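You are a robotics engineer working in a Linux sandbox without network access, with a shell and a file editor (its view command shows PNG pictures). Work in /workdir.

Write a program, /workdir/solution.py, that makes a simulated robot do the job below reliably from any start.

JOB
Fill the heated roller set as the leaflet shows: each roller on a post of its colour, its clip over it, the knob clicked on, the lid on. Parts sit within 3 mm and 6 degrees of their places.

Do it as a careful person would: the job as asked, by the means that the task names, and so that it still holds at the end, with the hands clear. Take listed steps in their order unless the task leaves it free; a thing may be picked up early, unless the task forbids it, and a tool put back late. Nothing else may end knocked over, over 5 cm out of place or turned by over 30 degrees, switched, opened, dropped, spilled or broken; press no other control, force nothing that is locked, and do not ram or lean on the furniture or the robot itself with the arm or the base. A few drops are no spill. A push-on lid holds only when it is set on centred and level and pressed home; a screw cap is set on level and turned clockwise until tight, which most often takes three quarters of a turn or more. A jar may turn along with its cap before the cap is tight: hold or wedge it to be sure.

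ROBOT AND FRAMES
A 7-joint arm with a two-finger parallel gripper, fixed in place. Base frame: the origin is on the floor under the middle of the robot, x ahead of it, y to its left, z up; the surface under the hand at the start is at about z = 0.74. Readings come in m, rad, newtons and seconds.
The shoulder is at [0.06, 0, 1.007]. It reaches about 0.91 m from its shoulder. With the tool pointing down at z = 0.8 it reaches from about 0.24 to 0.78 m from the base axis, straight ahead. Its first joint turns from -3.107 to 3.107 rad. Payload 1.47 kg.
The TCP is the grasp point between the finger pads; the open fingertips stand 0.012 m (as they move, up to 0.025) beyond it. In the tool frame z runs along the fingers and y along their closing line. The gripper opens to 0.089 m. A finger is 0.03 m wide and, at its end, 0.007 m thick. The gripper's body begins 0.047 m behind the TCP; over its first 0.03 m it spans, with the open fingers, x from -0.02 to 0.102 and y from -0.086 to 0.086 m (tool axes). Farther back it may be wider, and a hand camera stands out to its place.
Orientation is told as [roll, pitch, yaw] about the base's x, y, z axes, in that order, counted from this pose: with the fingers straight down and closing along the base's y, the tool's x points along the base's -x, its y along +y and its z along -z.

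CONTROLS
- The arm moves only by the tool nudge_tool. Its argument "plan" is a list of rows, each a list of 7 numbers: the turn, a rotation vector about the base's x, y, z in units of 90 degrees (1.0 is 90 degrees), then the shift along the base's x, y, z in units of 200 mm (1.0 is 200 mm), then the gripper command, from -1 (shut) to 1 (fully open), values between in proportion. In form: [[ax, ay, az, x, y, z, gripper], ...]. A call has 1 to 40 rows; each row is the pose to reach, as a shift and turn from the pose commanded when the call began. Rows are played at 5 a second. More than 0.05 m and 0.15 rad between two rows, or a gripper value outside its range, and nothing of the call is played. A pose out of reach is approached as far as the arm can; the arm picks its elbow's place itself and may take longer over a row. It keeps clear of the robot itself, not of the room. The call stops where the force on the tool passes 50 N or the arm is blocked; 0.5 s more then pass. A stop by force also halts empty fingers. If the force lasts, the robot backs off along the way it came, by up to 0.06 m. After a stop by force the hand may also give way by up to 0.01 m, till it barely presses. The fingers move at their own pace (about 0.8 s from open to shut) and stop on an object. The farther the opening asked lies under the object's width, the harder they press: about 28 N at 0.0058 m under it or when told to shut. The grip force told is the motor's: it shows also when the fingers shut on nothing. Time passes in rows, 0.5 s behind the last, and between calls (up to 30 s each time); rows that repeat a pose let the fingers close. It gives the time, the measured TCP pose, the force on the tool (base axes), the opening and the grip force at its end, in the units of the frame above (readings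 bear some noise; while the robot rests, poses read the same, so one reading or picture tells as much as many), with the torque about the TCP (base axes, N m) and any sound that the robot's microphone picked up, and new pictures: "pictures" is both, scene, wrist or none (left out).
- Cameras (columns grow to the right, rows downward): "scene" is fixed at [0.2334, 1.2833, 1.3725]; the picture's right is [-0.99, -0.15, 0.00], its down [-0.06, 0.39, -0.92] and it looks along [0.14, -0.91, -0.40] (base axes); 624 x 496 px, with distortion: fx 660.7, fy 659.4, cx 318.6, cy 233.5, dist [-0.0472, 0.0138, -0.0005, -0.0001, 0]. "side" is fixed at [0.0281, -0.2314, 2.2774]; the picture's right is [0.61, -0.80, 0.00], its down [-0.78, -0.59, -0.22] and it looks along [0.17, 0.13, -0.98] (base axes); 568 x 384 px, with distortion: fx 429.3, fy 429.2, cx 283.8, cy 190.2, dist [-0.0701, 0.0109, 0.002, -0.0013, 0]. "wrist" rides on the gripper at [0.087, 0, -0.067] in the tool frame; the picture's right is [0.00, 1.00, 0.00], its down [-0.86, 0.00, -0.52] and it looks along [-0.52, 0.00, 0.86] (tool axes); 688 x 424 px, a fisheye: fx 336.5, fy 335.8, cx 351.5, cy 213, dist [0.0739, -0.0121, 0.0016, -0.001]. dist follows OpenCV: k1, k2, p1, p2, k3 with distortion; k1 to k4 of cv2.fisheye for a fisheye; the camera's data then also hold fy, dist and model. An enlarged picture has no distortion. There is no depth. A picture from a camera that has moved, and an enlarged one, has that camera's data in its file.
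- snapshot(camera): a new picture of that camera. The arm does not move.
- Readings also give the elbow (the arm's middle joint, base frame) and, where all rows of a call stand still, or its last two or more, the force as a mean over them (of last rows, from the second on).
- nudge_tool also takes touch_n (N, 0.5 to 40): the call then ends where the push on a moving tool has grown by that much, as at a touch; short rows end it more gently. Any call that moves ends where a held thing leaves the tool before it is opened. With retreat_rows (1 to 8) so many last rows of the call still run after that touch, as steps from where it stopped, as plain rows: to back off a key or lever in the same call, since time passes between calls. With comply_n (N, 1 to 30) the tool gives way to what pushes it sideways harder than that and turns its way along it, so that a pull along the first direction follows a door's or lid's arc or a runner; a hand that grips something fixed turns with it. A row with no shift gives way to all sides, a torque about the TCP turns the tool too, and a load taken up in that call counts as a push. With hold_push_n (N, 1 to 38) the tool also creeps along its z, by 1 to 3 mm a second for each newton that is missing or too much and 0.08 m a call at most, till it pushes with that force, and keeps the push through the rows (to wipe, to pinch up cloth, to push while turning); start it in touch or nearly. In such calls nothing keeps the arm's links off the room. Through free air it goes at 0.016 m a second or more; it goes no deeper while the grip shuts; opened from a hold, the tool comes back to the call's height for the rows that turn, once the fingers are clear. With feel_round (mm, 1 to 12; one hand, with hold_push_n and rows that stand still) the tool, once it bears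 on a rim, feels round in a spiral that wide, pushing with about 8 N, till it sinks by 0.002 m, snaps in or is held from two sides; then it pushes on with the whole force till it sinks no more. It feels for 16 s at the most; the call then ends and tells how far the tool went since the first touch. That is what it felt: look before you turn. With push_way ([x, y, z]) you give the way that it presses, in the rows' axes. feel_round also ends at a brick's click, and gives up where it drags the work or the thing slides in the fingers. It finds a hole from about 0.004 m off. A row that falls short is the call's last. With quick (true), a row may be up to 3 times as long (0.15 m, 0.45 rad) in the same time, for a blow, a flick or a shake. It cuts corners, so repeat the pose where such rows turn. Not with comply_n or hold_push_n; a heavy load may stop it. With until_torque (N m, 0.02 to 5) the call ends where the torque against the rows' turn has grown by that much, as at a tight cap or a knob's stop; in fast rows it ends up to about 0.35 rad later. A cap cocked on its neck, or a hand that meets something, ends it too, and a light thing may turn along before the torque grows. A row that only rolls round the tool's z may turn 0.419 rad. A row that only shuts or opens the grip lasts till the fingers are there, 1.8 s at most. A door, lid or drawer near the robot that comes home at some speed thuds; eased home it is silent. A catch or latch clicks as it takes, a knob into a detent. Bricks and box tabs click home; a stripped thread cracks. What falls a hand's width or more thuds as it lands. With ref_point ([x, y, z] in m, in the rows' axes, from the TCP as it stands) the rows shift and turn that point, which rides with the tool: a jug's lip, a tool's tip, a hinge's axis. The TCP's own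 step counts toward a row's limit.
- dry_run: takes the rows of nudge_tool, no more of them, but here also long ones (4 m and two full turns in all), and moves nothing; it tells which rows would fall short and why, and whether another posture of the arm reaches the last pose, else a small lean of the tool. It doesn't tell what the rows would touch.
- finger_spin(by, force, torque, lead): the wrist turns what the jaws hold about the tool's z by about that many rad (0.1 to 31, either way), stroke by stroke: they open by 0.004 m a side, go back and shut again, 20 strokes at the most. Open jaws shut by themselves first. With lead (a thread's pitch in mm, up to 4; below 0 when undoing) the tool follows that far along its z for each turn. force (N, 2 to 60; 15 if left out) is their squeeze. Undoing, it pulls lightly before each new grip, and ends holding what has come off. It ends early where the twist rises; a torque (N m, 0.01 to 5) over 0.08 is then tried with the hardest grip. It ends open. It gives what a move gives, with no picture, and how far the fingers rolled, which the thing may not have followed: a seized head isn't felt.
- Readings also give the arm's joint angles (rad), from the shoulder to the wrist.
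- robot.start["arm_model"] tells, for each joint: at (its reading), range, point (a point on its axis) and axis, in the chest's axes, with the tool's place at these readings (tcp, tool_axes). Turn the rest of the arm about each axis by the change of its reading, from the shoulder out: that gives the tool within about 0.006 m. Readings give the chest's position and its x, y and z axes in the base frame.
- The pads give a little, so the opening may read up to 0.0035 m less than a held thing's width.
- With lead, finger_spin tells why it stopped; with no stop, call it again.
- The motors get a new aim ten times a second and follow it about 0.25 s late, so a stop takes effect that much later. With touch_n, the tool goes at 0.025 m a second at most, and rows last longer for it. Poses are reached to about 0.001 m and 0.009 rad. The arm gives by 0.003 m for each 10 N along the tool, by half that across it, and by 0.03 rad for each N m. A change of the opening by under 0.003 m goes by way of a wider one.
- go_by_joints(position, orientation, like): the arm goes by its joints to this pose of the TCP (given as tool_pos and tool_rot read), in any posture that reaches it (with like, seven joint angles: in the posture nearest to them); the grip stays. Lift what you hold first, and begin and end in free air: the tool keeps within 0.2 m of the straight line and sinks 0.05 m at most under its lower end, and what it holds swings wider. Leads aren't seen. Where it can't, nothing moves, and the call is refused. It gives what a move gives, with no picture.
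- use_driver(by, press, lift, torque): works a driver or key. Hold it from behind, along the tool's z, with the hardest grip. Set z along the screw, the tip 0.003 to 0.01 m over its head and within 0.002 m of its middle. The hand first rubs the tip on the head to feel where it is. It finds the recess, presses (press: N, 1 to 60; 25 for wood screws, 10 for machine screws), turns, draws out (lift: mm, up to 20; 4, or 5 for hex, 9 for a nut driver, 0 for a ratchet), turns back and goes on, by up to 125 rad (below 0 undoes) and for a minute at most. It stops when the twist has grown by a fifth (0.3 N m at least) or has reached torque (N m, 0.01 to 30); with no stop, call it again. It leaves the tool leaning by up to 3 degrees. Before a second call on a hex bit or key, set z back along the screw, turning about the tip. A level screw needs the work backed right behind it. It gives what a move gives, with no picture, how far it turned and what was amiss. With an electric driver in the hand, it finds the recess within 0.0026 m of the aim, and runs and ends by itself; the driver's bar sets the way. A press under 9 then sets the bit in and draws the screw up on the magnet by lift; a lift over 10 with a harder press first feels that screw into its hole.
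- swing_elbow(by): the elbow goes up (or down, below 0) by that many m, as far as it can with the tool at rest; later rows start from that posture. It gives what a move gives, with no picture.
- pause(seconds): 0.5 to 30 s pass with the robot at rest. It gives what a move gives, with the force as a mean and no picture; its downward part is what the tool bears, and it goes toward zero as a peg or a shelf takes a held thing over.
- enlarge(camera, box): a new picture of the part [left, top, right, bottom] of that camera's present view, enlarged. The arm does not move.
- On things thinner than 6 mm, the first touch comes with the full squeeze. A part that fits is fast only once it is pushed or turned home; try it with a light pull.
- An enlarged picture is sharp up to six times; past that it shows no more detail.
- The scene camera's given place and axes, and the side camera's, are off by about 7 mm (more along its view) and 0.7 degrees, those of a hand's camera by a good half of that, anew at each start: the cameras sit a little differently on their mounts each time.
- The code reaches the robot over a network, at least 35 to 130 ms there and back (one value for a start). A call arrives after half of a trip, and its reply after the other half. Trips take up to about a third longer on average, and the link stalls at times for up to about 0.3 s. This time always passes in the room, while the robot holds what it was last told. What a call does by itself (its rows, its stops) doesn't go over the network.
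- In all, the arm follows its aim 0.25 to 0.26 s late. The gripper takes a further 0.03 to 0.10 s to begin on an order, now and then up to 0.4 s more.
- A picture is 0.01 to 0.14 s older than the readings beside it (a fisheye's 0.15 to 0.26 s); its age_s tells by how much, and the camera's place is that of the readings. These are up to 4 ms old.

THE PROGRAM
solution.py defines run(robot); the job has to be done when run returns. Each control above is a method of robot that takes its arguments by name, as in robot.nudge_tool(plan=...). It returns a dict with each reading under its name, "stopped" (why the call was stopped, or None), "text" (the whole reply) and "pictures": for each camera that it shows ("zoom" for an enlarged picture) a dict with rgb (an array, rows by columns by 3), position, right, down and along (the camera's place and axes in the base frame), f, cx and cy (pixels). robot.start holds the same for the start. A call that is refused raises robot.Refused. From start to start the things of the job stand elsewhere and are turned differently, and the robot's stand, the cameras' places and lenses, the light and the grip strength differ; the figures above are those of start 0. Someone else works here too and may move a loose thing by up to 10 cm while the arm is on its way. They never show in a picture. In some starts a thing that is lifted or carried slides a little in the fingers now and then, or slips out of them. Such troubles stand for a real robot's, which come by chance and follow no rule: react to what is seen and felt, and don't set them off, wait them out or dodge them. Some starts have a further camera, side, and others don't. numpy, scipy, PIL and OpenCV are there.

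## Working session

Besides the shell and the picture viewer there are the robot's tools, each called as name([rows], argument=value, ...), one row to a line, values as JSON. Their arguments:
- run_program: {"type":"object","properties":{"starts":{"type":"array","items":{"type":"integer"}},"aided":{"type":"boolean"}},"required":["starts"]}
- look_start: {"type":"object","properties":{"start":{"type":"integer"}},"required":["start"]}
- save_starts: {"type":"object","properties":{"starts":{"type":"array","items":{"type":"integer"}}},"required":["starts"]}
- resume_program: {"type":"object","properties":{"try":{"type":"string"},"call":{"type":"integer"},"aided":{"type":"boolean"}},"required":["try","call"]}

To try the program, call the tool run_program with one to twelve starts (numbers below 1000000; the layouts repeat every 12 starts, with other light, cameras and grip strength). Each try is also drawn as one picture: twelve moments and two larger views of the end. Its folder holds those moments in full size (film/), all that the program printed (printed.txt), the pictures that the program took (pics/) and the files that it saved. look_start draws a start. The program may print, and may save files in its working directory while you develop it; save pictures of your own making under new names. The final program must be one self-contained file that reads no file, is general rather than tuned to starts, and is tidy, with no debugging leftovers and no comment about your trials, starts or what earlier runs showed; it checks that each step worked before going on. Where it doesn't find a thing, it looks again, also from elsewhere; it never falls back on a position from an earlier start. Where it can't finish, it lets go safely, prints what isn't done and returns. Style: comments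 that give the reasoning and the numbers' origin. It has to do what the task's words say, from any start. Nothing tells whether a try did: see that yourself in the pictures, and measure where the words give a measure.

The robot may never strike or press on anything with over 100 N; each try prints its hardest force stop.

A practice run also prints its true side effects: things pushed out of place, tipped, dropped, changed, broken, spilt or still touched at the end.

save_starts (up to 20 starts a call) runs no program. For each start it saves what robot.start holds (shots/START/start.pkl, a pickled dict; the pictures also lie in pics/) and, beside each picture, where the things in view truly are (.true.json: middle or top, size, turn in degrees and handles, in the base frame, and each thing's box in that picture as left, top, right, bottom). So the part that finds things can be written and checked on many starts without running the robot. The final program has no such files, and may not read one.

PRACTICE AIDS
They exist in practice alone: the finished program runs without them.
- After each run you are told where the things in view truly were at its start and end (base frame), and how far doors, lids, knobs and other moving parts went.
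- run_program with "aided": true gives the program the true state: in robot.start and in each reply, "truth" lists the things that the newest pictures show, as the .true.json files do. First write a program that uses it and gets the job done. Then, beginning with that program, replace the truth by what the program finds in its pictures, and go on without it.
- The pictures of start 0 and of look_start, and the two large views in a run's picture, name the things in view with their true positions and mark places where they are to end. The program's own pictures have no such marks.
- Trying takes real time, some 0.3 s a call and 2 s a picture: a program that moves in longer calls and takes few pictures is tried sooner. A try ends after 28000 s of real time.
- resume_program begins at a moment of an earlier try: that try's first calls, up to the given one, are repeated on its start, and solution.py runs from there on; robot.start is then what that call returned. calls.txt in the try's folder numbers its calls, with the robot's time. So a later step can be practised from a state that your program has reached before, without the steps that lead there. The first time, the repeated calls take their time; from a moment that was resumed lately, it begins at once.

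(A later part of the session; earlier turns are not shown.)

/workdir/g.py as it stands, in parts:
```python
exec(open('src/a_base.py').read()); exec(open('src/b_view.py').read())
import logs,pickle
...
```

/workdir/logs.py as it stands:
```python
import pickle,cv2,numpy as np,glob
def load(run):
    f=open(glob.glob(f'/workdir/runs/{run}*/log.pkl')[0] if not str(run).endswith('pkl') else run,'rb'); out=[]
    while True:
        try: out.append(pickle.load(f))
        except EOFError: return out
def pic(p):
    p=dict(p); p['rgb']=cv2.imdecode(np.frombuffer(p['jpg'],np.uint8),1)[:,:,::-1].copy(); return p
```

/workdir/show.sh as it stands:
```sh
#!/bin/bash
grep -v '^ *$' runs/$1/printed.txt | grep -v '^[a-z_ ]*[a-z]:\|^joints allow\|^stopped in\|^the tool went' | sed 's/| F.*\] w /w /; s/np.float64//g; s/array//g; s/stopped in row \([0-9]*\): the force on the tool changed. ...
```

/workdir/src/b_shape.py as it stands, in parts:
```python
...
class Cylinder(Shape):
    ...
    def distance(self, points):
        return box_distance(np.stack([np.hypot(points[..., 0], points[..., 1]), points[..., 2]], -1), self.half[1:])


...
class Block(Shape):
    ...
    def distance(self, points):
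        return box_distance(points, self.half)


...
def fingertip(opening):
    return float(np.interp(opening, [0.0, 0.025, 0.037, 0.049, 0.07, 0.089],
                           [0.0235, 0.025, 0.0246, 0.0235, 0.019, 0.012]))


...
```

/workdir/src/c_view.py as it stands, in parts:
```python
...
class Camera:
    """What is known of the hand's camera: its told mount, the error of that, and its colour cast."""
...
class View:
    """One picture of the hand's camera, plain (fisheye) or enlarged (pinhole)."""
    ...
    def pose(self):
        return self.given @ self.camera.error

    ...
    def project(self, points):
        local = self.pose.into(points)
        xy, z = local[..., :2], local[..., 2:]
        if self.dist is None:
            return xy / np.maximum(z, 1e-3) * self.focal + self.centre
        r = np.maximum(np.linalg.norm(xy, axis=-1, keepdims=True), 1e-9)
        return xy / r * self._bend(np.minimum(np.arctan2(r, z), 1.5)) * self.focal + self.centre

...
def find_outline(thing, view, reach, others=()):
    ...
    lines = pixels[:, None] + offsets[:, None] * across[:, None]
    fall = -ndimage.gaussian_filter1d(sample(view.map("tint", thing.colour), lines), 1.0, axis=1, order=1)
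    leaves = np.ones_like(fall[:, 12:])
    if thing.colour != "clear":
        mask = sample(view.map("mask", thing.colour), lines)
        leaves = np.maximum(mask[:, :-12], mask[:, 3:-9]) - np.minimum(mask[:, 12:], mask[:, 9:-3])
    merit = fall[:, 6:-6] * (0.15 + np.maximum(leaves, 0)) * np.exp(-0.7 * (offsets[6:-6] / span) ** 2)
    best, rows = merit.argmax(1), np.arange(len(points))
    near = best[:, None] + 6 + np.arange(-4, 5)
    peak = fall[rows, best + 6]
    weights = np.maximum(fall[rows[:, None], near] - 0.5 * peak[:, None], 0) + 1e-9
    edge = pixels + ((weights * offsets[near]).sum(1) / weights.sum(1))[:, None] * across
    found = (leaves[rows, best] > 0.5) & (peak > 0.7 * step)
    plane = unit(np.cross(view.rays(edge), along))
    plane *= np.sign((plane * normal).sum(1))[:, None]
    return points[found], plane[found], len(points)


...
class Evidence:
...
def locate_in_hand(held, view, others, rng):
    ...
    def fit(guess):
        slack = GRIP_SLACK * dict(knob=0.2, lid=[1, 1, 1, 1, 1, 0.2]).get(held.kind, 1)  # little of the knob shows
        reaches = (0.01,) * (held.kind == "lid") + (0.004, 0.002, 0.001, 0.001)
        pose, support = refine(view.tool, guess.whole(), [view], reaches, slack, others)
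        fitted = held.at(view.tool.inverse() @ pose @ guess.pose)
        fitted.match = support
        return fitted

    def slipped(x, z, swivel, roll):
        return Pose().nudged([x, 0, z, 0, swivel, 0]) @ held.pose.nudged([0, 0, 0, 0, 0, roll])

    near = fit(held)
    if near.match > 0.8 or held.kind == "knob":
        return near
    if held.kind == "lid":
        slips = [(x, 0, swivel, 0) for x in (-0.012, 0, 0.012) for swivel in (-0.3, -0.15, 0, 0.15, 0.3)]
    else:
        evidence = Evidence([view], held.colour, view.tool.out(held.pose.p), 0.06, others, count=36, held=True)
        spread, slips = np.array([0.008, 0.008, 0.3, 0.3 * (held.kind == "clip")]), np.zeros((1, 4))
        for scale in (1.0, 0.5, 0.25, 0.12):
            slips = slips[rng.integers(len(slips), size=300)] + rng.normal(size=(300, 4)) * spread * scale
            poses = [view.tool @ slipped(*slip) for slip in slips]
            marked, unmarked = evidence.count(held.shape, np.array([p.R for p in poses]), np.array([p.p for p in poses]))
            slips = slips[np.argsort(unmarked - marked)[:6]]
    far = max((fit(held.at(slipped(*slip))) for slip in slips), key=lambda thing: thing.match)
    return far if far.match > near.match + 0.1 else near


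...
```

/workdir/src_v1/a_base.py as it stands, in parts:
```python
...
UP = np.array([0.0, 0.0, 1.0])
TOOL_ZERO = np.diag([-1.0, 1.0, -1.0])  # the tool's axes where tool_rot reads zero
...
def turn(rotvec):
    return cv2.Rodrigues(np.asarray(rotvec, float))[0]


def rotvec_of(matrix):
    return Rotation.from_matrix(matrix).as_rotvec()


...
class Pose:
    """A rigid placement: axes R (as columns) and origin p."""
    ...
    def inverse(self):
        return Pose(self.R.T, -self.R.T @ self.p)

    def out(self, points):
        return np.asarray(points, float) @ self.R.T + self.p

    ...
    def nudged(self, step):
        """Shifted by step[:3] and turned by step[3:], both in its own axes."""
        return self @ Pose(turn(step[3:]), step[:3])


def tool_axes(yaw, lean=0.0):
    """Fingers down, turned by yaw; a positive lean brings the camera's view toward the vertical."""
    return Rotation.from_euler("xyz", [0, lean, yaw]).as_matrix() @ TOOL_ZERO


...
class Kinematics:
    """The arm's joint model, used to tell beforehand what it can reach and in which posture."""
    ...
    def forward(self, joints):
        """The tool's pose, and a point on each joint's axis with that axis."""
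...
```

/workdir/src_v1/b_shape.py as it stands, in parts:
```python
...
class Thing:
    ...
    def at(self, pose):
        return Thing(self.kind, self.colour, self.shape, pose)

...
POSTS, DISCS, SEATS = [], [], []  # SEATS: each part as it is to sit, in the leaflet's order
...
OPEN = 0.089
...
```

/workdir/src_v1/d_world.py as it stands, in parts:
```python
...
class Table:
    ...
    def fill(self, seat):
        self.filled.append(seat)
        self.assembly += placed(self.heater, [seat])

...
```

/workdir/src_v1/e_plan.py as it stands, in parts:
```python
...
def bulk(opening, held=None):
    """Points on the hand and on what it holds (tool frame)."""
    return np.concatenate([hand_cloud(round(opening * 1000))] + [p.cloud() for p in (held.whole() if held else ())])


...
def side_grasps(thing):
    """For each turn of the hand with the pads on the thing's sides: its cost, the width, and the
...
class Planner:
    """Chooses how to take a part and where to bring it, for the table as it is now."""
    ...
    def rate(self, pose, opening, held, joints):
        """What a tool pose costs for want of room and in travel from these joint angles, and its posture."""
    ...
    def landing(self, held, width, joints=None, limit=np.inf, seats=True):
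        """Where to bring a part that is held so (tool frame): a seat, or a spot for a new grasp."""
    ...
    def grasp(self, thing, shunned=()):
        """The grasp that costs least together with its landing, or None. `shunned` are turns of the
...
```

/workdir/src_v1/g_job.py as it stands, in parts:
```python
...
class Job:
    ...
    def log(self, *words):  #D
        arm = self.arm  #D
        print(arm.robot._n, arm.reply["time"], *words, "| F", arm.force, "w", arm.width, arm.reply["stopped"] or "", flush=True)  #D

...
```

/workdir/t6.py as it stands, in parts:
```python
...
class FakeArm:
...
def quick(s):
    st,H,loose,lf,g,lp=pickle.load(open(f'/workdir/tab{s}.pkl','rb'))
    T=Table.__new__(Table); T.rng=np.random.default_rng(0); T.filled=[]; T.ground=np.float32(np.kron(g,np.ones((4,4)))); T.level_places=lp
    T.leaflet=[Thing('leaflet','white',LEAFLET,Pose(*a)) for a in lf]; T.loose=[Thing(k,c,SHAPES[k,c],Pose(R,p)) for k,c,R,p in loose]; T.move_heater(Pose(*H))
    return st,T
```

```bash
cd /workdir && cat t6.py u11.py mk.py dev.py; ./show.sh 010_start7 150 | tail -60
```

```text
from dev import *
import io,contextlib
class FakeArm:
    def __init__(s,st): s.model=Kinematics(st); s.joints=np.array([0.3,0,0,1.7,0,1.4,0])
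def table_of(s):
    st,cam,G,H=caldata(s); sv=G[0][1]; rng=np.random.default_rng(0)
    f=io.StringIO()
    with contextlib.redirect_stdout(f): T=Table(H,sv,rng)
    return st,T,f.getvalue()
if __name__=='__main__':
  for s in map(int,sys.argv[1:]):
    t0=time.time(); st,T,txt=table_of(s); t1=time.time()
    print('start',s,len(T.loose),round(t1-t0,1),[(l.split()[1],l.split()[-2]) for l in txt.splitlines() if 'knob' in l or 'lid' in l or l.endswith(' 0')])
    P=Planner(FakeArm(st),T); print('  relief',round(time.time()-t1,1))
    im=np.clip((P.relief.heights[::2,::2,0]-0.72)*1500,0,255).astype(np.uint8); im=cv2.applyColorMap(im,cv2.COLORMAP_TURBO)
    for i,j in zip(*cells(T.level_places)): im[i//2,j//2]=255
    for i,j in zip(*cells(np.array(P.spots))): cv2.circle(im,(j//2,i//2),6,(255,255,255))
    cv2.imwrite(f'v/m{s}.png',im[::-1,::-1][:620,60:940])
    for t in T.loose:
        t1=time.time(); g=P.grasp(t); dt=time.time()-t1
        if g is None: print('   NONE',t,t.pose.p,np.degrees(t.tilt())); continue
        if g.cost>1.6 or dt>2:
            l=P.landing(t.at(g.tool.inverse()),g.width)
            print('  ',t,t.pose.p,round(np.degrees(t.tilt())),'cost',round(g.cost,2),'tilt',round(np.degrees(angle_between((t.pose@g.tool).R[:,2],-UP))),round(np.degrees(angle_between((l.pose@g.tool).R[:,2],-UP))),'seat' if l.seat else 'table',round(g.width*1e3),round(g.opening*1e3),round(dt,1))
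def quick(s):
    st,H,loose,lf,g,lp=pickle.load(open(f'/workdir/tab{s}.pkl','rb'))
    T=Table.__new__(Table); T.rng=np.random.default_rng(0); T.filled=[]; T.ground=np.float32(np.kron(g,np.ones((4,4)))); T.level_places=lp
    T.leaflet=[Thing('leaflet','white',LEAFLET,Pose(*a)) for a in lf]; T.loose=[Thing(k,c,SHAPES[k,c],Pose(R,p)) for k,c,R,p in loose]; T.move_heater(Pose(*H))
    return st,T
from t6 import *
st,T=quick(2); t=min(T.loose,key=lambda t:np.linalg.norm(t.pose.p[:2]-[0.49,-0.56])); P=Planner(FakeArm(st),T); print(t.pose.p*1e3,P.model.shoulder,P.grasp(t))
for cost,width,spin,depths in side_grasps(t):
    R=t.pose.R@spin.R@depths[0][1].R
    if -R[2,2]>0.2 and abs(R[2,1])<0.01:
        o=[]
        for sh,tip in depths:
            tool=(spin@tip).nudged([0,0,-fingertip(width),0,0,0]); op=width+0.016
            o.append(P.relief.room((t.pose@tool).out(bulk(op)+(fingertip(width)-fingertip(op))*UP)))
        print(R[:,2],R[2,0].round(1),''.join(map(str,o)),P.model.solve(t.pose@tool))
from t6 import *
out={}
for s in map(int,sys.argv[2:]):
    st,T,txt=table_of(s); print(s,len(T.loose),[(l.split()[1],l.split()[-2]) for l in txt.splitlines() if 'knob' in l or 'lid' in l or l.endswith(' 0')],'min',round(min(t.match for t in T.loose),2),flush=True)
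    pickle.dump(({k:v for k,v in st.items() if k!='pictures'},(T.heater.R,T.heater.p),[(t.kind,t.colour,t.pose.R,t.pose.p) for t in T.loose],[(t.pose.R,t.pose.p) for t in T.leaflet],T.ground[::4,::4],T.level_places),open(f'tab{s}.pkl','wb'))
import glob,json,time,pickle,sys
for f in sorted(glob.glob('/workdir/src/[a-k]_*.py')):
    exec(compile(open(f).read(),f,'exec'))
import logs
from mont import mont
np.set_printoptions(precision=2,suppress=True,linewidth=200)
def meas(r): return Pose(Rotation.from_euler('xyz',r['tool_rot']).as_matrix()@TOOL_ZERO,r['tool_pos'])
def dataset(s):
    L=logs.load(glob.glob(f'/workdir/runs/009_start{s}/log.pkl')[0]); st=L[0][3]
    cam=Camera(st['pictures']['wrist'],meas(st)); G=[]
    for n,name,kw,r,dt in L[1:]:
        if name=='note': G.append((r,[])); continue
        for c,p in r['pictures'].items(): G[-1][1].append(View(logs.pic(p),cam,0.089))
    return st,cam,G
def draw(view,things,gamma=0.7,scale=1):
    im=np.clip(255*(view.rgb[:,:,::-1]/np.percentile(view.rgb,99.5))**gamma,0,255).astype(np.uint8).copy()
    if scale!=1: im=cv2.resize(im,None,fx=scale,fy=scale,interpolation=cv2.INTER_CUBIC)
    for t in things:
        P=t.pose.out(t.shape.outline(t.pose.into(view.pose.p))[0]); px=(view.project(P)+.5)*scale-.5
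        for u,v in np.round(px).astype(int):
            if 0<=u<im.shape[1] and 0<=v<im.shape[0]: im[v:v+1+(view.dist is None),u:u+1+(view.dist is None)]=(0,255,255) if t.kind!='clip' else (0,255,0)
    return im
def masks(v):
    im=(draw(v,[])*0.6).astype(np.uint8)
    for c,col in (('dark',(0,255,255)),('purple',(255,0,120)),('teal',(200,255,0)),('pink',(120,80,255))):
        im[(v.map('mask',c)>0)]=col
    im[v.map('clear')==0]//=3
    return im
def caldata(s):
    st,cam,G=dataset(s); g,R,p,HR,Hp=pickle.load(open('/workdir/cal.pkl','rb'))[s]; cam.gain=g; cam.error=Pose(R,p); return st,cam,G,Pose(HR,Hp)
def truthing(t):
    c=dict(s='pink',m='teal',l='purple')[t['name'][0]]; k=t['name'].split()[-1]
    return Thing(k,c,SHAPES[k,c],Pose(turn(np.radians(t['yaw'])*UP),t['centre']))
KN=np.array([(286,-574),(566,-62),(403,-237),(537,79),(668,-56),(502,1),(642,85),(590,140),(641,70),(270,-526),(288,-388),(716,-98)])/1e3
HN=np.array([(592,-387),(700,132),(560,-366),(853,94),(874,116),(744,131),(791,162),(764,195),(697,195),(596,-488),(590,-445),(819,117)])/1e3
def crop(v,P,h,things=(),scale=4,im=None):
    im=draw(v,things,scale=scale) if im is None else cv2.resize(im,None,fx=scale,fy=scale,interpolation=0)
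    c=(v.project(np.array(P))+.5)*scale
    return cv2.getRectSubPix(im,(int(2*h*scale),)*2,(float(round(c[0]))-.5,float(round(c[1]))-.5))
def rundata(run):
    """camera, heater, list of (n,name,kw,reply,view) and notes"""
    L=logs.load(glob.glob(f'/workdir/runs/{run}/log.pkl')[0]); st=L[0][3]
    cam=Camera(st['pictures']['wrist'],meas(st)); V=[]; N=[]; H=None
    for n,name,kw,r,dt in L[1:]:
        if name=='note':
            if kw=='cal': cam.gain=r[0]; cam.error=Pose(r[1],r[2]); H=Pose(r[3],r[4])
            N.append((n,kw,r,len(V))); continue
        if 'grip_width' in r: w=r['grip_width']
        for c,p in r.get('pictures',{}).items():
            v=View(logs.pic(p),cam,w); v.n=n; v.truth=r.get('truth'); V.append(v)
    return L,cam,H,V,N
def label(im,s): cv2.putText(im,str(s),(4,18),0,0.55,(0,0,255),2); return im
   heater [ 0.05 -0.88  0.  ] 0.6 0.78
421 528.5 lag [-0.15  0.56 -0.  ] [-2.  1. -4.] w 0.0292 
422 529.3   at [2.000e-02 5.000e-01 6.474e+01] [-0.02, 0.0, 0.01]  w 0.0292 
423 530.1   at [-0.14 -0.17 56.84] [0.04, 0.02, -0.03]  w 0.0292 
424 531.9   at [2.000e-02 1.700e-01 3.134e+01] [0.04, 0.03, 0.0]  w 0.0292 
425 533.6   at [-0.54  0.23  4.94] [0.0, -0.03, 0.01]  w 0.0292 
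426 534.6   at [-0.82  0.02  1.85] [-0.04, 0.02, 0.0]  w 0.0292 TOUCH
429 537.0 PICK pink clip [0.492 0.369 0.769] tilt 0 hand 0 cost 1.14 0.045200000000000004 w 0.0359 
434 542.5 look pink clip [0.4931 0.3695 0.769 ] [ 1.6  0.5 -0.4] [-0.   0.  -0.5] 0.91 w 0.0454 
436 545.5 down [1.  0.1 1.7] [-1.1 -0.  -0. ] w 0.0454 
437 546.5 shut [0.9 0.1 1.5] 0.0292 26.0 w 0.0295 
438 548.1 landing ((0.96), ([-0.06 , -0.045,  0.028]), ([0.391, 0.325, 0.816])) w 0.0295 
442 552.4 in hand [ 0.46 -0.46  0.23] [ 0.1 -0.1 -0.1] 0.76 w 0.0295 
   heater [-0.51  0.12  0.  ] -0.0 0.46
443 553.5 lag [ 0.12  0.26 -0.  ] [ 2. -0.  2.] w 0.0295 
444 554.3   at [-5.000e-02  8.600e-01  6.446e+01] [0.03, 0.0, 0.0]  w 0.0295 
445 555.2   at [ 0.23  0.83 55.96] [0.01, -0.01, -0.02]  w 0.0295 
446 556.7   at [ 0.05 -0.04 29.96] [-0.02, -0.01, 0.03]  w 0.0295 
447 558.4   at [0.93 0.53 3.86] [-0.02, 0.0, -0.02]  w 0.0295 
448 559.3   at [1.51 1.2  0.86] [-0.09, 0.13, 0.01]  w 0.0295 
451 562.0 PICK pink clip [ 0.64  -0.146  0.769] tilt 0 hand 0 cost 1.17 0.045200000000000004 w 0.0358 
458 570.0 look pink clip [ 0.6401 -0.1486  0.7705] [ 0.3 -2.7  1.6] [0.  0.  1.4] 0.87 w 0.0455 
460 572.9 down [ 0.3 -0.  -0.4] [-0.2  0.6 -0. ] w 0.0455 
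461 574.1 shut [-0.2  0.1 -0.7] 0.0292 26.0 w 0.029 
462 575.6 landing ((1.02), ([ 0.06 , -0.045,  0.028]), ([0.298, 0.248, 0.816])) w 0.029 
468 583.3 in hand [-0.5  -0.44  0.62] [ 0.1 -1.1 -0.5] 0.67 w 0.029 
   heater [ 0.33 -0.73  0.  ] 2.8 0.53
469 584.5 lag [-0.29  0.05 -0.  ] [ 2. -3.  2.] w 0.029 
470 585.2   at [ 0.38 -0.31 63.66] [0.01, 0.01, 0.02]  w 0.029 
471 586.1   at [-0.08 -0.28 56.46] [-0.02, 0.01, 0.0]  w 0.029 
472 587.7   at [ 0.6  -0.61 31.05] [0.09, 0.0, -0.02]  w 0.029 
473 589.3   at [ 0.3  -0.11  5.35] [0.03, 0.02, 0.01]  w 0.029 
474 590.4   at [ 0.12 -0.18  1.76] [0.0, 0.0, 0.0]  w 0.029 TOUCH
477 592.7 PICK knob [0.59  0.141 0.756] tilt 0 hand 0 cost 1.6 0.046 w 0.0344 
482 599.1 look knob [0.5902 0.1407 0.757 ] [-0.2  0.2  0.5] [-0.   0.   5.3] 0.86 w 0.0464 
484 601.5 down [ 1.  -0.7  1.3] [ 0.2 -0.3 -0. ] w 0.0464 
485 602.6 shut [ 0.6 -0.4  1.6] 0.03 25.4 w 0.0298 
486 604.2 landing ((0.23), ([ 0.055  , -0.097  ,  0.00125]), ([0.268, 0.292, 0.789])) w 0.0298 
490 609.6 in hand [ 0.18 -0.29 -0.64] [ 0.   0.1 -0.2] 0.74 w 0.0298 
   heater [-1.53  0.59  0.  ] 34.6 0.63
491 610.5 lag [ 0.21 -0.49 -0.  ] [-0.  3. -4.] w 0.0298 
492 611.3   at [ 0.1   0.8  10.13] [-0.05, -0.01, -0.02]  w 0.0298 
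493 612.3   at [ 0.7  -0.    9.53] [-0.01, 0.03, -0.03]  w 0.0298 TOUCH
494 615.8   felt [-0.39  2.98 -2.26] time: 615.8
497 618.5 PICK lid [0.762 0.194 0.838] tilt 3 hand 15 cost 3.29 0.08600000000000001 w 0.0362 
502 623.9 look lid [0.7614 0.1946 0.8351] [-0.7  0.8 -2.6] [0.3 2.  0.3] 0.88 w 0.0854 
504 626.4 down [ 0.4 -1.   0.3] [-0.1  0.4 -0. ] w 0.0854 
505 628.1 shut [ 0.4 -0.5  0.3] 0.07 25.9 w 0.0699 
506 629.8 landing ((0.13), ([0.   , 0.006, 0.083]), ([0.378, 0.248, 0.871])) w 0.0699 
510 634.2 in hand [-0.37 -0.23 -0.26] [0.  0.  0.2] 0.62 w 0.0699 
   heater [-0.07 -0.36 -0.  ] 5.6 0.09
511 635.2 lag [ 0.27 -0.2  -0.  ] [ 2.  0. -1.] w 0.0699 
512 636.0   at [ 0.77  0.32 71.16] [-0.01, -0.02, -0.01]  w 0.0699 
513 636.9   at [ 0.42  0.38 62.66] [0.04, 0.01, -0.02]  w 0.0699 
514 638.6   at [-0.38 -0.32 34.46] [0.01, 0.03, 0.02]  w 0.0699 
515 640.4   at [0.27 0.01 5.37] [-0.23, 0.09, -0.07]  w 0.0699 
516 641.5   at [0.59 0.14 4.77] [0.03, -0.11, -0.06]  w 0.0699 TOUCH
517 648.2   felt [-1.72 -0.48 -3.15] time: 648.2
520 650.4 via [ 0.72 -0.3   0.    1.85  0.    1.6   1.84] w 0.0756 
real 877.2884347438812                                                                                                                                
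```

```bash
cd /workdir && export OMP_NUM_THREADS=1 OPENBLAS_NUM_THREADS=1 && cat > u11.py <<'E'
from t6 import *
st,T=quick(2); t=min(T.loose,key=lambda t:np.linalg.norm(t.pose.p[:2]-[0.49,-0.56]))
for s in SEATS[:15]: T.fill(s)
P=Planner(FakeArm(st),T); print(t,t.pose.p*1e3,t.pose.R,P.model.shoulder,P.grasp(t),P.spots)
for cost,width,spin,depths in side_grasps(t):
    R=t.pose.R@spin.R@depths[0][1].R
    if -R[2,2]>0.8 and abs(R[2,1])<0.45:
        for sh,tip in depths[:3]:
            tool=(spin@tip).nudged([0,0,-fingertip(width),0,0,0]); op=width+0.016
            room=P.relief.room((t.pose@tool).out(bulk(op)+(fingertip(width)-fingertip(op))*UP))
            held=t.at(tool.inverse()); more,j=P.rate(t.pose@tool,op,held,P.joints)
            print(R[:,2],round(R[2,1],2),room,more, j is not None and P.landing(held,width,j))
E
python u11.py
```

```text
pink clip [ 485.49 -559.38  755.47] [[ 0.86 -0.49  0.12]
 [-0.1   0.07  0.99]
 [-0.5  -0.87  0.01]] [0.06 0.   1.01] None [array([0.54, 0.22, 0.75]), array([0.4 , 0.36, 0.75]), array([0.52, 0.3 , 0.75]), array([ 0.37, -0.35,  0.75]), array([0.49, 0.16, 0.75]), array([0.34, 0.31, 0.75])]
[ 0.29  0.47 -0.83] -0.26 0 inf False
[ 0.29  0.47 -0.83] -0.26 0 inf False
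[ 0.29  0.47 -0.83] -0.26 0 inf False
[ 0.06  0.5  -0.86] -0.0 0 inf False
[ 0.06  0.5  -0.86] -0.0 0 inf False
[ 0.06  0.5  -0.86] -0.0 0 inf False
[-0.16  0.53 -0.83] 0.26 0 inf False
[-0.16  0.53 -0.83] 0.26 0 inf False
[-0.16  0.53 -0.83] 0.26 0 inf False
[ 0.06  0.5  -0.86] -0.0 0 inf False
[ 0.06  0.5  -0.86] -0.0 0 inf False
[ 0.06  0.5  -0.86] -0.0 0 inf False
[ 0.28  0.23 -0.93] -0.26 0 inf False
[ 0.28  0.23 -0.93] -0.26 0 inf False
[ 0.28  0.23 -0.93] -0.26 0 inf False
[ 0.03  0.26 -0.96] -0.0 0 inf False
[ 0.03  0.26 -0.96] -0.0 3 inf False
[ 0.03  0.26 -0.96] -0.0 0 inf False
[-0.21  0.29 -0.93] 0.26 0 inf False
[-0.21  0.29 -0.93] 0.26 0 inf False
[-0.21  0.29 -0.93] 0.26 0 inf False
[ 0.03  0.26 -0.96] -0.0 0 inf False
[ 0.03  0.26 -0.96] -0.0 3 inf False
[ 0.03  0.26 -0.96] -0.0 0 inf False
[ 0.26 -0.03 -0.97] -0.26 0 inf False
[ 0.26 -0.03 -0.97] -0.26 0 0.8506670578655304 None
[ 0.26 -0.03 -0.97] -0.26 2 0.15072557202638187 None
[ 0.    0.01 -1.  ] -0.0 3 0.14824103094499858 None
[ 0.    0.01 -1.  ] -0.0 3 0.1482432606226033 None
[ 0.    0.01 -1.  ] -0.0 3 0.1482450557282069 None
[-0.25  0.04 -0.97] 0.26 0 inf False
[-0.25  0.04 -0.97] 0.26 0 inf False
[-0.25  0.04 -0.97] 0.26 3 inf False
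[ 0.    0.01 -1.  ] -0.0 3 0.14822285821320305 None
[ 0.    0.01 -1.  ] -0.0 3 0.1482246279722671 None
[ 0.    0.01 -1.  ] -0.0 3 0.14822605343403816 None
[ 0.22 -0.28 -0.93] -0.26 0 inf False
[ 0.22 -0.28 -0.93] -0.26 0 inf False
[ 0.22 -0.28 -0.93] -0.26 0 inf False
[-0.03 -0.25 -0.97] -0.0 0 inf False
[-0.03 -0.25 -0.97] -0.0 3 0.14577650213530316 None
[-0.03 -0.25 -0.97] -0.0 0 inf False
[-0.28 -0.22 -0.94] 0.26 0 inf False
[-0.28 -0.22 -0.94] 0.26 0 inf False
[-0.28 -0.22 -0.94] 0.26 0 inf False
[-0.03 -0.25 -0.97] -0.0 0 inf False
[-0.03 -0.25 -0.97] -0.0 3 0.14575775050558248 None
[-0.03 -0.25 -0.97] -0.0 0 inf False
[ 0.16 -0.52 -0.84] -0.26 0 inf False
[ 0.16 -0.52 -0.84] -0.26 0 inf False
[ 0.16 -0.52 -0.84] -0.26 0 inf False
[-0.06 -0.49 -0.87] -0.0 0 inf False
[-0.06 -0.49 -0.87] -0.0 0 inf False
[-0.06 -0.49 -0.87] -0.0 0 inf False
[-0.28 -0.46 -0.84] 0.26 0 inf False
[-0.28 -0.46 -0.84] 0.26 0 inf False
[-0.28 -0.46 -0.84] 0.26 0 inf False
[-0.06 -0.49 -0.87] -0.0 0 inf False
[-0.06 -0.49 -0.87] -0.0 0 inf False
[-0.06 -0.49 -0.87] -0.0 0 inf False
[ 0.16 -0.52 -0.84] 0.26 0 inf False
[ 0.16 -0.52 -0.84] 0.26 0 inf False
[ 0.16 -0.52 -0.84] 0.26 0 inf False
[-0.06 -0.49 -0.87] 0.0 0 inf False
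[-0.06 -0.49 -0.87] 0.0 0 inf False
[-0.06 -0.49 -0.87] 0.0 0 inf False
[-0.28 -0.46 -0.84] -0.26 0 inf False
[-0.28 -0.46 -0.84] -0.26 0 inf False
[-0.28 -0.46 -0.84] -0.26 0 inf False
[-0.06 -0.49 -0.87] 0.0 0 inf False
[-0.06 -0.49 -0.87] 0.0 0 inf False
[-0.06 -0.49 -0.87] 0.0 0 inf False
[ 0.22 -0.28 -0.93] 0.26 0 inf False
[ 0.22 -0.28 -0.93] 0.26 0 inf False
[ 0.22 -0.28 -0.93] 0.26 0 inf False
[-0.03 -0.25 -0.97] 0.0 0 inf False
[-0.03 -0.25 -0.97] 0.0 0 inf False
[-0.03 -0.25 -0.97] 0.0 0 inf False
[-0.28 -0.22 -0.94] -0.26 0 inf False
[-0.28 -0.22 -0.94] -0.26 0 inf False
[-0.28 -0.22 -0.94] -0.26 0 inf False
[-0.03 -0.25 -0.97] 0.0 0 inf False
[-0.03 -0.25 -0.97] 0.0 0 inf False
[-0.03 -0.25 -0.97] 0.0 0 inf False
[ 0.26 -0.03 -0.97] 0.26 0 inf False
[ 0.26 -0.03 -0.97] 0.26 0 2.1114735818816213 None
[ 0.26 -0.03 -0.97] 0.26 2 0.21120237460337032 None
[ 0.    0.01 -1.  ] 0.0 2 0.8942047304690546 None
[ 0.    0.01 -1.  ] 0.0 3 0.19420289282735476 None
[ 0.    0.01 -1.  ] 0.0 3 0.19420134303108402 None
[-0.25  0.04 -0.97] -0.26 0 inf False
[-0.25  0.04 -0.97] -0.26 0 inf False
[-0.25  0.04 -0.97] -0.26 2 inf False
[ 0.    0.01 -1.  ] 0.0 2 0.8941772866688846 None
[ 0.    0.01 -1.  ] 0.0 3 0.19417580389138006 None
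[ 0.    0.01 -1.  ] 0.0 3 0.19417455214683024 None
[ 0.28  0.23 -0.93] 0.26 0 inf False
[ 0.28  0.23 -0.93] 0.26 0 inf False
[ 0.28  0.23 -0.93] 0.26 0 inf False
[ 0.03  0.26 -0.96] 0.0 0 inf False
[ 0.03  0.26 -0.96] 0.0 3 inf False
[ 0.03  0.26 -0.96] 0.0 0 inf False
[-0.21  0.29 -0.93] -0.26 0 inf False
[-0.21  0.29 -0.93] -0.26 0 inf False
[-0.21  0.29 -0.93] -0.26 0 inf False
[ 0.03  0.26 -0.96] 0.0 0 inf False
[ 0.03  0.26 -0.96] 0.0 3 inf False
[ 0.03  0.26 -0.96] 0.0 0 inf False
[ 0.29  0.47 -0.83] 0.26 0 inf False
[ 0.29  0.47 -0.83] 0.26 0 inf False
[ 0.29  0.47 -0.83] 0.26 0 inf False
[ 0.06  0.5  -0.86] 0.0 0 inf False
[ 0.06  0.5  -0.86] 0.0 0 inf False
[ 0.06  0.5  -0.86] 0.0 0 inf False
[-0.16  0.53 -0.83] -0.26 0 inf False
[-0.16  0.53 -0.83] -0.26 0 inf False
[-0.16  0.53 -0.83] -0.26 0 inf False
[ 0.06  0.5  -0.86] 0.0 0 inf False
[ 0.06  0.5  -0.86] 0.0 0 inf False
[ 0.06  0.5  -0.86] 0.0 0 inf False
```

```bash
cd /workdir && cat > src/f_arm.py <<'E'


# ---------------------------------------------------------------- the arm

GAZE_LEAN = 0.43  # a line of sight this far off the fingers' direction passes well clear of them
GAZE = np.array([-np.sin(GAZE_LEAN), 0, np.cos(GAZE_LEAN)])


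class Dropped(Exception):
    """The held part has left the fingers."""


class Arm:
    """Moves the hand and takes its pictures."""

    def __init__(self, robot):
        self.robot, self.reply = robot, robot.start
        self.model = Kinematics(robot.start)
        self.aim, self.opening = self.tool, OPEN
        self.held = None  # what is in the hand, in the tool's frame
        self.sounds, self.at_rest = "", True
        self.lens = robot.start["pictures"]["wrist"]
        self.camera = Camera(self.lens, self.tool)

    @property
    def tool(self):
        return Pose(Rotation.from_euler("xyz", self.reply["tool_rot"]).as_matrix() @ TOOL_ZERO, self.reply["tool_pos"])

    @property
    def joints(self):
        return np.array(self.reply["joint angles"])

    @property
    def width(self):
        return self.reply["grip_width"]

    def _take_in(self, reply, aim):
        """Notes a move's outcome. Without an aim, or after a stop, the next move counts from where the tool is."""
        self.reply, self.at_rest = reply, False
        self.aim = self.tool if aim is None or reply["stopped"] else aim
        self.sounds += str(reply.get("heard") or "")
        if self.held and (self.width < 0.006 or "left the tool" in str(reply["stopped"])):
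            raise Dropped

    def move(self, *poses, opening=None, speed=0.2, hold=0, **guards):
        """Goes through the poses in straight lines. False if something stopped it."""
        self.opening = self.opening if opening is None else float(np.clip(opening, 0, OPEN))
        path = [self.aim]
        for pose in poses:
            start = path[-1]
            shift, twist = pose.p - start.p, rotvec_of(pose.R @ start.R.T)
            count = int(max(np.linalg.norm(shift) / (0.2 * speed), np.linalg.norm(twist) / 0.14)) + 1
            path += [Pose(turn(twist * s) @ start.R, start.p + shift * s) for s in np.arange(1, count + 1) / count]
        path = (path[1:] or path) + path[-1:] * hold
        for first in range(0, len(path), 40):
            stretch = path[first:first + 40]
            plan = [np.r_[rotvec_of(pose.R @ self.aim.R.T) / (np.pi / 2), (pose.p - self.aim.p) / 0.2,
                          2 * self.opening / OPEN - 1].tolist() for pose in stretch]
            reply = self.robot.nudge_tool(plan=plan, **guards)
            arrived = not reply["stopped"] and "out of reach" not in reply["text"]
            self._take_in(reply, stretch[-1] if arrived and "hold_push_n" not in guards else None)
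            if not arrived:
                return False
        return True

    def swing(self, pose, goal):
        """Turns all joints evenly to `goal`, the posture for this pose, in hops that are nearly straight."""
        start = self.joints
        hops = int(np.abs((goal - start) / [1.0, 1.2, 2.0, 1.5, 1.5, 1.5, 3.2]).max()) + 1
        for hop in range(hops):
            postures = [start + (goal - start) * (hop + s) / hops for s in np.linspace(0.125, 1, 8)]
            poses = [self.model.forward(joints)[0] for joints in postures]
            if hop == hops - 1:
                poses[-1] = pose
            if not self._go_by_joints(poses[-1], postures[-1]):
                if not self.move(*poses) or np.abs(self.joints - postures[-1]).max() > 0.15:
                    self._go_by_joints(poses[-1], postures[-1])
        self.rest()
        return near(self.tool, pose, 0.01, 0.05)

    def _go_by_joints(self, pose, joints):
        try:
            reply = self.robot.go_by_joints(
                position=pose.p.tolist(), like=joints.tolist(),
                orientation=Rotation.from_matrix(pose.R @ TOOL_ZERO).as_euler("xyz").tolist())
        except self.robot.Refused:
            return False
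        self._take_in(reply, pose)
        return True

    def rest(self):
        """The arm lags by 0.25 s and then creeps in, and a picture is up to 0.26 s old."""
        if not self.at_rest:
            self._take_in(self.robot.pause(seconds=0.8), self.aim)
            self.at_rest = True

    def overview(self):
        self.rest()
        return View(self.robot.snapshot(camera="wrist")["pictures"]["wrist"], self.camera, self.width)

    def close_up(self, points):
        """An enlarged picture of a square that takes in these points, as far as they are in view."""
        self.rest()
        plain = View(self.lens, self.camera, self.width)
        plain.given = self.tool @ self.camera.mount
        size = np.array([plain.width, plain.height])
        pixels = np.clip(plain.project(points), 0, size)
        half = int(np.clip(np.ptp(pixels, axis=0).max() / 2, 60, plain.height // 2))
        middle = np.clip((pixels.min(0) + pixels.max(0)) / 2, half, size - half).astype(int)
        reply = self.robot.enlarge(camera="wrist", box=np.r_[middle - half, middle + half].tolist())
        return View(reply["pictures"]["zoom"], self.camera, self.width)

    def viewpoint(self, point, distance, yaw, lean):
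        """The tool's pose from which the camera sees a point at this distance."""
        R = tool_axes(yaw, lean)
        return Pose(R, point - R @ (self.camera.mount.p + distance * GAZE))
E
python - <<'E'
import re
p='src/a_base.py'; s=open(p).read()
s=s.replace('''def tool_axes(yaw''','''def near(a, b, distance, angle):
    return np.linalg.norm(a.p - b.p) < distance and np.linalg.norm(rotvec_of(a.R @ b.R.T)) < angle


def tool_axes(yaw''')
open(p,'w').write(s)
p='src/c_view.py'; s=open(p).read()
s=s.replace('''    near = best[:, None] + 6 + np.arange(-4, 5)''','''    around = best[:, None] + 6 + np.arange(-4, 5)''').replace('fall[rows[:, None], near]','fall[rows[:, None], around]').replace('offsets[near]','offsets[around]')
s=s.replace('''    near = fit(held)
    if near.match > 0.8 or held.kind == "knob":
        return near''','''    close = fit(held)
    if close.match > 0.8 or held.kind == "knob":
        return close''').replace("return far if far.match > near.match + 0.1 else near","return far if far.match > close.match + 0.1 else close")
open(p,'w').write(s)
E
grep -n "near\b" src/[a-e]*.py | head -20
python - <<'E'
import sys; sys.path.insert(0,'/workdir')
import logs
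L=logs.load('/workdir/runs/010_start7/log.pkl')
for n,name,kw,r,dt in L:
    if name=='nudge_tool' and 'hold_push_n' in kw: print(n,kw.keys(),r['text'],{k:v for k,v in r.items() if k not in('text','pictures','truth')})
print([k for k in L[0][3]])
E
```

```text
src/a_base.py:43:    """A rotation matrix with this z axis and a y axis as near to y as can be."""
src/a_base.py:86:def near(a, b, distance, angle):
src/c_view.py:6:    """Bilinear values of a one-channel image at (..., 2) pixels."""
src/c_view.py:126:        """High on things of this colour and linear in the light, so its steepest fall marks their
src/c_view.py:338:    """The best of all ways that one of these kinds of part could stand, lie or lean near a place."""
src/d_world.py:212:        near where it was."""
383 dict_keys(['plan', 'hold_push_n', 'feel_round', 'push_way']) time: 476.9
tool_pos: [0.2995, 0.2488, 0.8492]
tool_rot: [-0.023, 0.066, -0.438]
wrist_force: [0.1, -0.9, 1.7]
mean force: [-2.08, 0.63, 9.26]
moment: [0.03, 0.03, 0.0]
grip_width: 0.0232
finger_force: 26.0
joint angles: [0.826, -0.192, -0.049, 2.609, 0.065, 0.77, -1.974]
elbow: [0.0603, -0.0055, 1.3039]
joints allow a turn about the tool's z of: [5.585, -1.047]
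the tool went since the first touch: [-0.0044, 0.0021, -0.0345]
chest position: [0.0001, 0.0, 1.0071]
chest axes: [[1.0, 0.0, 0.0001], [0.0, 1.0, 0.0], [-0.0001, 0.0, 1.0]]
stopped in row 6: it sank and bears again, or is held from two sides; the commanded pose is now the measured one {'stopped': 'stopped in row 6: it sank and bears again, or is held from two sides; the commanded pose is now the measured one', 'time': 476.9, 'tool_pos': [0.2995, 0.2488, 0.8492], 'tool_rot': [-0.023, 0.066, -0.438], 'wrist_force': [0.1, -0.9, 1.7], 'mean force': [-2.08, 0.63, 9.26], 'moment': [0.03, 0.03, 0.0], 'grip_width': 0.0232, 'finger_force': 26.0, 'joint angles': [0.826, -0.192, -0.049, 2.609, 0.065, 0.77, -1.974], 'elbow': [0.0603, -0.0055, 1.3039], "joints allow a turn about the tool's z of": [5.585, -1.047], 'the tool went since the first touch': [-0.0044, 0.0021, -0.0345], 'chest position': [0.0001, 0.0, 1.0071], 'chest axes': [[1.0, 0.0, 0.0001], [0.0, 1.0, 0.0], [-0.0001, 0.0, 1.0]], 'stopped in row 6': 'it sank and bears again, or is held from two sides; the commanded pose is now the measured one'}
404 dict_keys(['plan', 'hold_push_n', 'feel_round', 'push_way']) time: 508.4
tool_pos: [0.3919, 0.3246, 0.851]
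tool_rot: [-0.016, 0.051, -1.279]
wrist_force: [0.4, 0.1, 1.6]
mean force: [-1.89, 1.84, 8.04]
moment: [0.0, -0.01, -0.03]
grip_width: 0.0232
finger_force: 26.4
joint angles: [0.789, 0.14, -0.033, 2.236, 0.082, 0.759, -1.166]
elbow: [0.1235, 0.0635, 1.2909]
joints allow a turn about the tool's z of: [4.189, -1.92]
the tool went since the first touch: [-0.0009, 0.0057, -0.033]
chest position: [0.0001, 0.0, 1.0071]
chest axes: [[1.0, 0.0, 0.0], [0.0, 1.0, 0.0], [0.0, 0.0, 1.0]]
stopped in row 6: it sank and bears again, or is held from two sides; the commanded pose is now the measured one {'stopped': 'stopped in row 6: it sank and bears again, or is held from two sides; the commanded pose is now the measured one', 'time': 508.4, 'tool_pos': [0.3919, 0.3246, 0.851], 'tool_rot': [-0.016, 0.051, -1.279], 'wrist_force': [0.4, 0.1, 1.6], 'mean force': [-1.89, 1.84, 8.04], 'moment': [0.0, -0.01, -0.03], 'grip_width': 0.0232, 'finger_force': 26.4, 'joint angles': [0.789, 0.14, -0.033, 2.236, 0.082, 0.759, -1.166], 'elbow': [0.1235, 0.0635, 1.2909], "joints allow a turn about the tool's z of": [4.189, -1.92], 'the tool went since the first touch': [-0.0009, 0.0057, -0.033], 'chest position': [0.0001, 0.0, 1.0071], 'chest axes': [[1.0, 0.0, 0.0], [0.0, 1.0, 0.0], [0.0, 0.0, 1.0]], 'stopped in row 6': 'it sank and bears again, or is held from two sides; the commanded pose is now the measured one'}
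494 dict_keys(['plan', 'hold_push_n', 'feel_round', 'push_way']) time: 615.8
tool_pos: [0.269, 0.2909, 0.8086]
tool_rot: [-0.003, 0.009, -0.841]
wrist_force: [-0.4, -1.2, 1.0]
mean force: [-1.65, -1.27, 10.1]
moment: [0.06, 0.01, 0.02]
grip_width: 0.0298
finger_force: 25.7
joint angles: [0.916, -0.065, 0.03, 2.639, 0.021, 0.569, -1.374]
elbow: [0.08, 0.0287, 1.3049]
joints allow a turn about the tool's z of: [4.363, -1.571]
the tool went since the first touch: [-0.0012, 0.0021, -0.0116]
chest position: [0.0001, 0.0, 1.0071]
chest axes: [[1.0, 0.0, 0.0], [0.0, 1.0, 0.0], [0.0, 0.0, 1.0]]
heard: snap
stopped in row 6: it sank and bears again, or is held from two sides; the commanded pose is now the measured one {'stopped': 'stopped in row 6: it sank and bears again, or is held from two sides; the commanded pose is now the measured one', 'time': 615.8, 'tool_pos': [0.269, 0.2909, 0.8086], 'tool_rot': [-0.003, 0.009, -0.841], 'wrist_force': [-0.4, -1.2, 1.0], 'mean force': [-1.65, -1.27, 10.1], 'moment': [0.06, 0.01, 0.02], 'grip_width': 0.0298, 'finger_force': 25.7, 'joint angles': [0.916, -0.065, 0.03, 2.639, 0.021, 0.569, -1.374], 'elbow': [0.08, 0.0287, 1.3049], "joints allow a turn about the tool's z of": [4.363, -1.571], 'the tool went since the first touch': [-0.0012, 0.0021, -0.0116], 'chest position': [0.0001, 0.0, 1.0071], 'chest axes': [[1.0, 0.0, 0.0], [0.0, 1.0, 0.0], [0.0, 0.0, 1.0]], 'heard': 'snap', 'stopped in row 6': 'it sank and bears again, or is held from two sides; the commanded pose is now the measured one'}
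517 dict_keys(['plan', 'hold_push_n', 'feel_round', 'push_way']) time: 648.2
tool_pos: [0.3746, 0.2491, 0.8869]
tool_rot: [0.005, 0.251, 2.269]
wrist_force: [1.0, 0.1, -1.6]
mean force: [-0.1, -0.25, 7.47]
moment: [0.08, -0.09, 0.07]
grip_width: 0.0699
finger_force: 25.5
joint angles: [0.723, -0.096, 0.059, 2.4, -0.316, 0.888, 1.862]
elbow: [0.0765, 0.0162, 1.3031]
joints allow a turn about the tool's z of: [1.222, -4.887]
the tool went since the first touch: [-0.0026, -0.0012, -0.0082]
chest position: [0.0002, 0.0001, 1.0071]
chest axes: [[1.0, 0.0, -0.0001], [0.0, 1.0, -0.0001], [0.0001, 0.0001, 1.0]]
stopped in row 6: it sank and bears again, or is held from two sides; the commanded pose is now the measured one {'stopped': 'stopped in row 6: it sank and bears again, or is held from two sides; the commanded pose is now the measured one', 'time': 648.2, 'tool_pos': [0.3746, 0.2491, 0.8869], 'tool_rot': [0.005, 0.251, 2.269], 'wrist_force': [1.0, 0.1, -1.6], 'mean force': [-0.1, -0.25, 7.47], 'moment': [0.08, -0.09, 0.07], 'grip_width': 0.0699, 'finger_force': 25.5, 'joint angles': [0.723, -0.096, 0.059, 2.4, -0.316, 0.888, 1.862], 'elbow': [0.0765, 0.0162, 1.3031], "joints allow a turn about the tool's z of": [1.222, -4.887], 'the tool went since the first touch': [-0.0026, -0.0012, -0.0082], 'chest position': [0.0002, 0.0001, 1.0071], 'chest axes': [[1.0, 0.0, -0.0001], [0.0, 1.0, -0.0001], [0.0001, 0.0001, 1.0]], 'stopped in row 6': 'it sank and bears again, or is held from two sides; the commanded pose is now the measured one'}
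['stopped', 'text', 'time', 'tool_pos', 'tool_rot', 'wrist_force', 'moment', 'grip_width', 'finger_force', 'joint angles', 'elbow', 'chest position', 'chest axes', 'pictures', 'arm_model']
```

```bash
cd /workdir && grep -v '^ *$' runs/010_start7/printed.txt | grep -E '^(3[5-9][0-9]|40[0-6]) |heater' | tail -48 | sed 's/np.float64//g; s/array//g' | cut -c1-200; grep -c felt runs/010_start*/printed.txt
```

```text
   heater [-0.45  0.82  0.  ] 1.4 0.75
   heater [ 0.03 -1.03  0.  ] -1.9 0.72
   heater [-0.11  0.58  0.  ] -0.6 0.83
   heater [-0.77  0.49  0.  ] -5.7 0.76
   heater [ 0.68 -0.62  0.  ] 3.1 0.49
   heater [-0.26  0.99 -0.  ] -4.3 0.66
   heater [-0.07  0.15  0.  ] -2.3 0.66
   heater [-0.41 -2.89  0.  ] 15.4 0.64
350 429.6 down [-0.9 -0.7 -1.1] [ 0.2 -0.3  0. ] | F [0.2 0.3 0.5] w 0.0402 
351 430.7 shut [-0.7  0.1 -1.1] 0.024 25.8 | F [0.  0.1 0.5] w 0.0232 
352 432.3 landing ((0.13), ([ 0.   , -0.045,  0.031]), ([0.343, 0.289, 0.819])) | F [0.2 0.6 0.8] w 0.0232 
356 437.4 in hand [-0.31 -0.32  0.84] [ 0.1 -1.1  0.2] 0.71 | F [-0.4  0.  -1.1] w 0.0232 
   heater [-0.    1.86  0.  ] -9.0 0.67
357 438.3 lag [-0.46 -0.05 -0.  ] [-1.  3.  3.] | F [-0.1  0.   0.6] w 0.0232 
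358 439.1   at [-0.94 -0.23 56.02] [-0.04, 0.02, -0.01]  | F [0.6 0.  0.1] w 0.0232 
359 439.9   at [-0.74 -0.23 47.42] [0.0, 0.01, -0.01]  | F [-0.6  0.  -0.2] w 0.0232 
360 441.3   at [-0.04 -0.03 26.82] [0.02, 0.01, 0.0]  | F [-0.7 -0.5 -0.6] w 0.0232 
361 442.8   at [-0.53  0.17  4.32] [0.0, 0.03, 0.01]  | F [0.  2.5 1.3] w 0.0232 
362 444.0   at [-0.4   0.25  0.82] [-0.03, -0.02, 0.02]  | F [-0.6  0.9  1.2] w 0.0232 stopped in row 1: the force on the tool changed by as much as was asked; the commanded pose now lies on the row's
365 446.1 PICK pink roller [0.029 0.517 0.781] tilt 0 hand 0 cost 0.37 0.04 | F [ 0.5  0.7 -1. ] w 0.0296 
370 453.6 look pink roller [0.0298 0.5169 0.7786] [ 0.3 -0.2 -2. ] [ 0.  -0.  -0.5] 0.89 | F [0.5 1.  0.6] w 0.0397 
372 456.3 down [ 0.1 -1.4 -0.2] [ 0.6 -0.6 -0. ] | F [-0.4  0.9 -0.8] w 0.0397 
373 457.4 shut [ 0.1 -1.5 -0.4] 0.024 26.1 | F [-1.  -0.3 -0.3] w 0.0235 
374 459.0 landing ((0.23), ([ 0.06 , -0.045,  0.031]), ([0.298, 0.25 , 0.819])) | F [ 0.3 -0.2 -0.2] w 0.0235 
378 462.5 in hand [ 6.25  0.05 -5.58] [ 0.1 -7.   0.9] 0.81 | F [ 0.  -0.6 -0.6] w 0.0235 
   heater [ 0.43  0.17 -0.  ] 6.7 0.69
379 463.5 lag [-0.5   0.48 -0.  ] [-1. -5. -3.] | F [-0.3  0.1 -0.4] w 0.0235 
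380 464.4   at [ 0.13  0.37 56.63] [-0.01, -0.03, -0.02]  | F [-0.4 -0.6 -0.1] w 0.0235 
381 465.2   at [-1.75  1.16 48.89] [0.12, 0.14, -0.05]  | F [-2.5  2.7  1.3] w 0.0235 
382 466.6   at [-2.54  1.42 40.41] [0.09, -0.07, -0.05]  | F [-1.   3.6 -1.8] w 0.0235 stopped in row 1: the force on the tool changed by as much as was asked; the commanded pose now lies on the row's
383 476.9   felt [-4.74  0.95  5.36] time: 476.9
386 479.6 PICK pink roller [0.001 0.662 0.772] tilt 0 hand 0 cost 0.4 0.04 | F [ 0.  -0.2  0.2] w 0.0293 
391 486.6 look pink roller [0.001  0.6616 0.7702] [ 0.2 -0.2 -1.5] [-0.  -0.  -5.8] 0.89 | F [-0.3  1.   0. ] w 0.0393 
393 489.2 down [-0.1  1.1  1.8] [ 0.5  0.  -0. ] | F [ 1.6 -0.1 -0.1] w 0.0393 
394 490.3 shut [-0.1  1.   1.6] 0.024 26.3 | F [ 0.4 -1.3 -0.1] w 0.0232 
395 492.0 landing ((0.24), ([-0.06 , -0.045,  0.031]), ([0.391, 0.326, 0.819])) | F [ 0.  -0.2 -0.3] w 0.0232 
399 496.2 in hand [ 6.22 -0.27 -5.86] [ 0.1 -6.6 -0.1] 0.83 | F [-0.1  0.3  1. ] w 0.0232 
   heater [0.89 0.75 0.  ] -2.3 0.66
400 497.3 lag [ 0.29  0.36 -0.  ] [-1.  3. -2.] | F [ 0.4 -0.6  0.6] w 0.0232 
401 498.1   at [ 0.6  -0.48 56.48] [-0.01, 0.01, 0.0]  | F [0.2 0.4 0.1] w 0.0232 
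402 498.9   at [-0.51  2.23 49.67] [0.29, 0.05, -0.01]  | F [-0.8  4.1  1.6] w 0.0232 
403 500.4   at [-1.04  3.29 38.86] [0.05, -0.03, -0.01]  | F [-0.7  6.4 -2.7] w 0.0232 stopped in row 1: the force on the tool changed by as much as was asked; the commanded pose now lies on the row's
404 508.4   felt [-1.57  4.79  5.26] time: 508.4
   heater [ 0.05 -0.88  0.  ] 0.6 0.78
   heater [-0.51  0.12  0.  ] -0.0 0.46
   heater [ 0.33 -0.73  0.  ] 2.8 0.53
   heater [-1.53  0.59  0.  ] 34.6 0.63
   heater [-0.07 -0.36 -0.  ] 5.6 0.09
runs/010_start4/printed.txt:2
runs/010_start7/printed.txt:4
runs/010_start9/printed.txt:5
```

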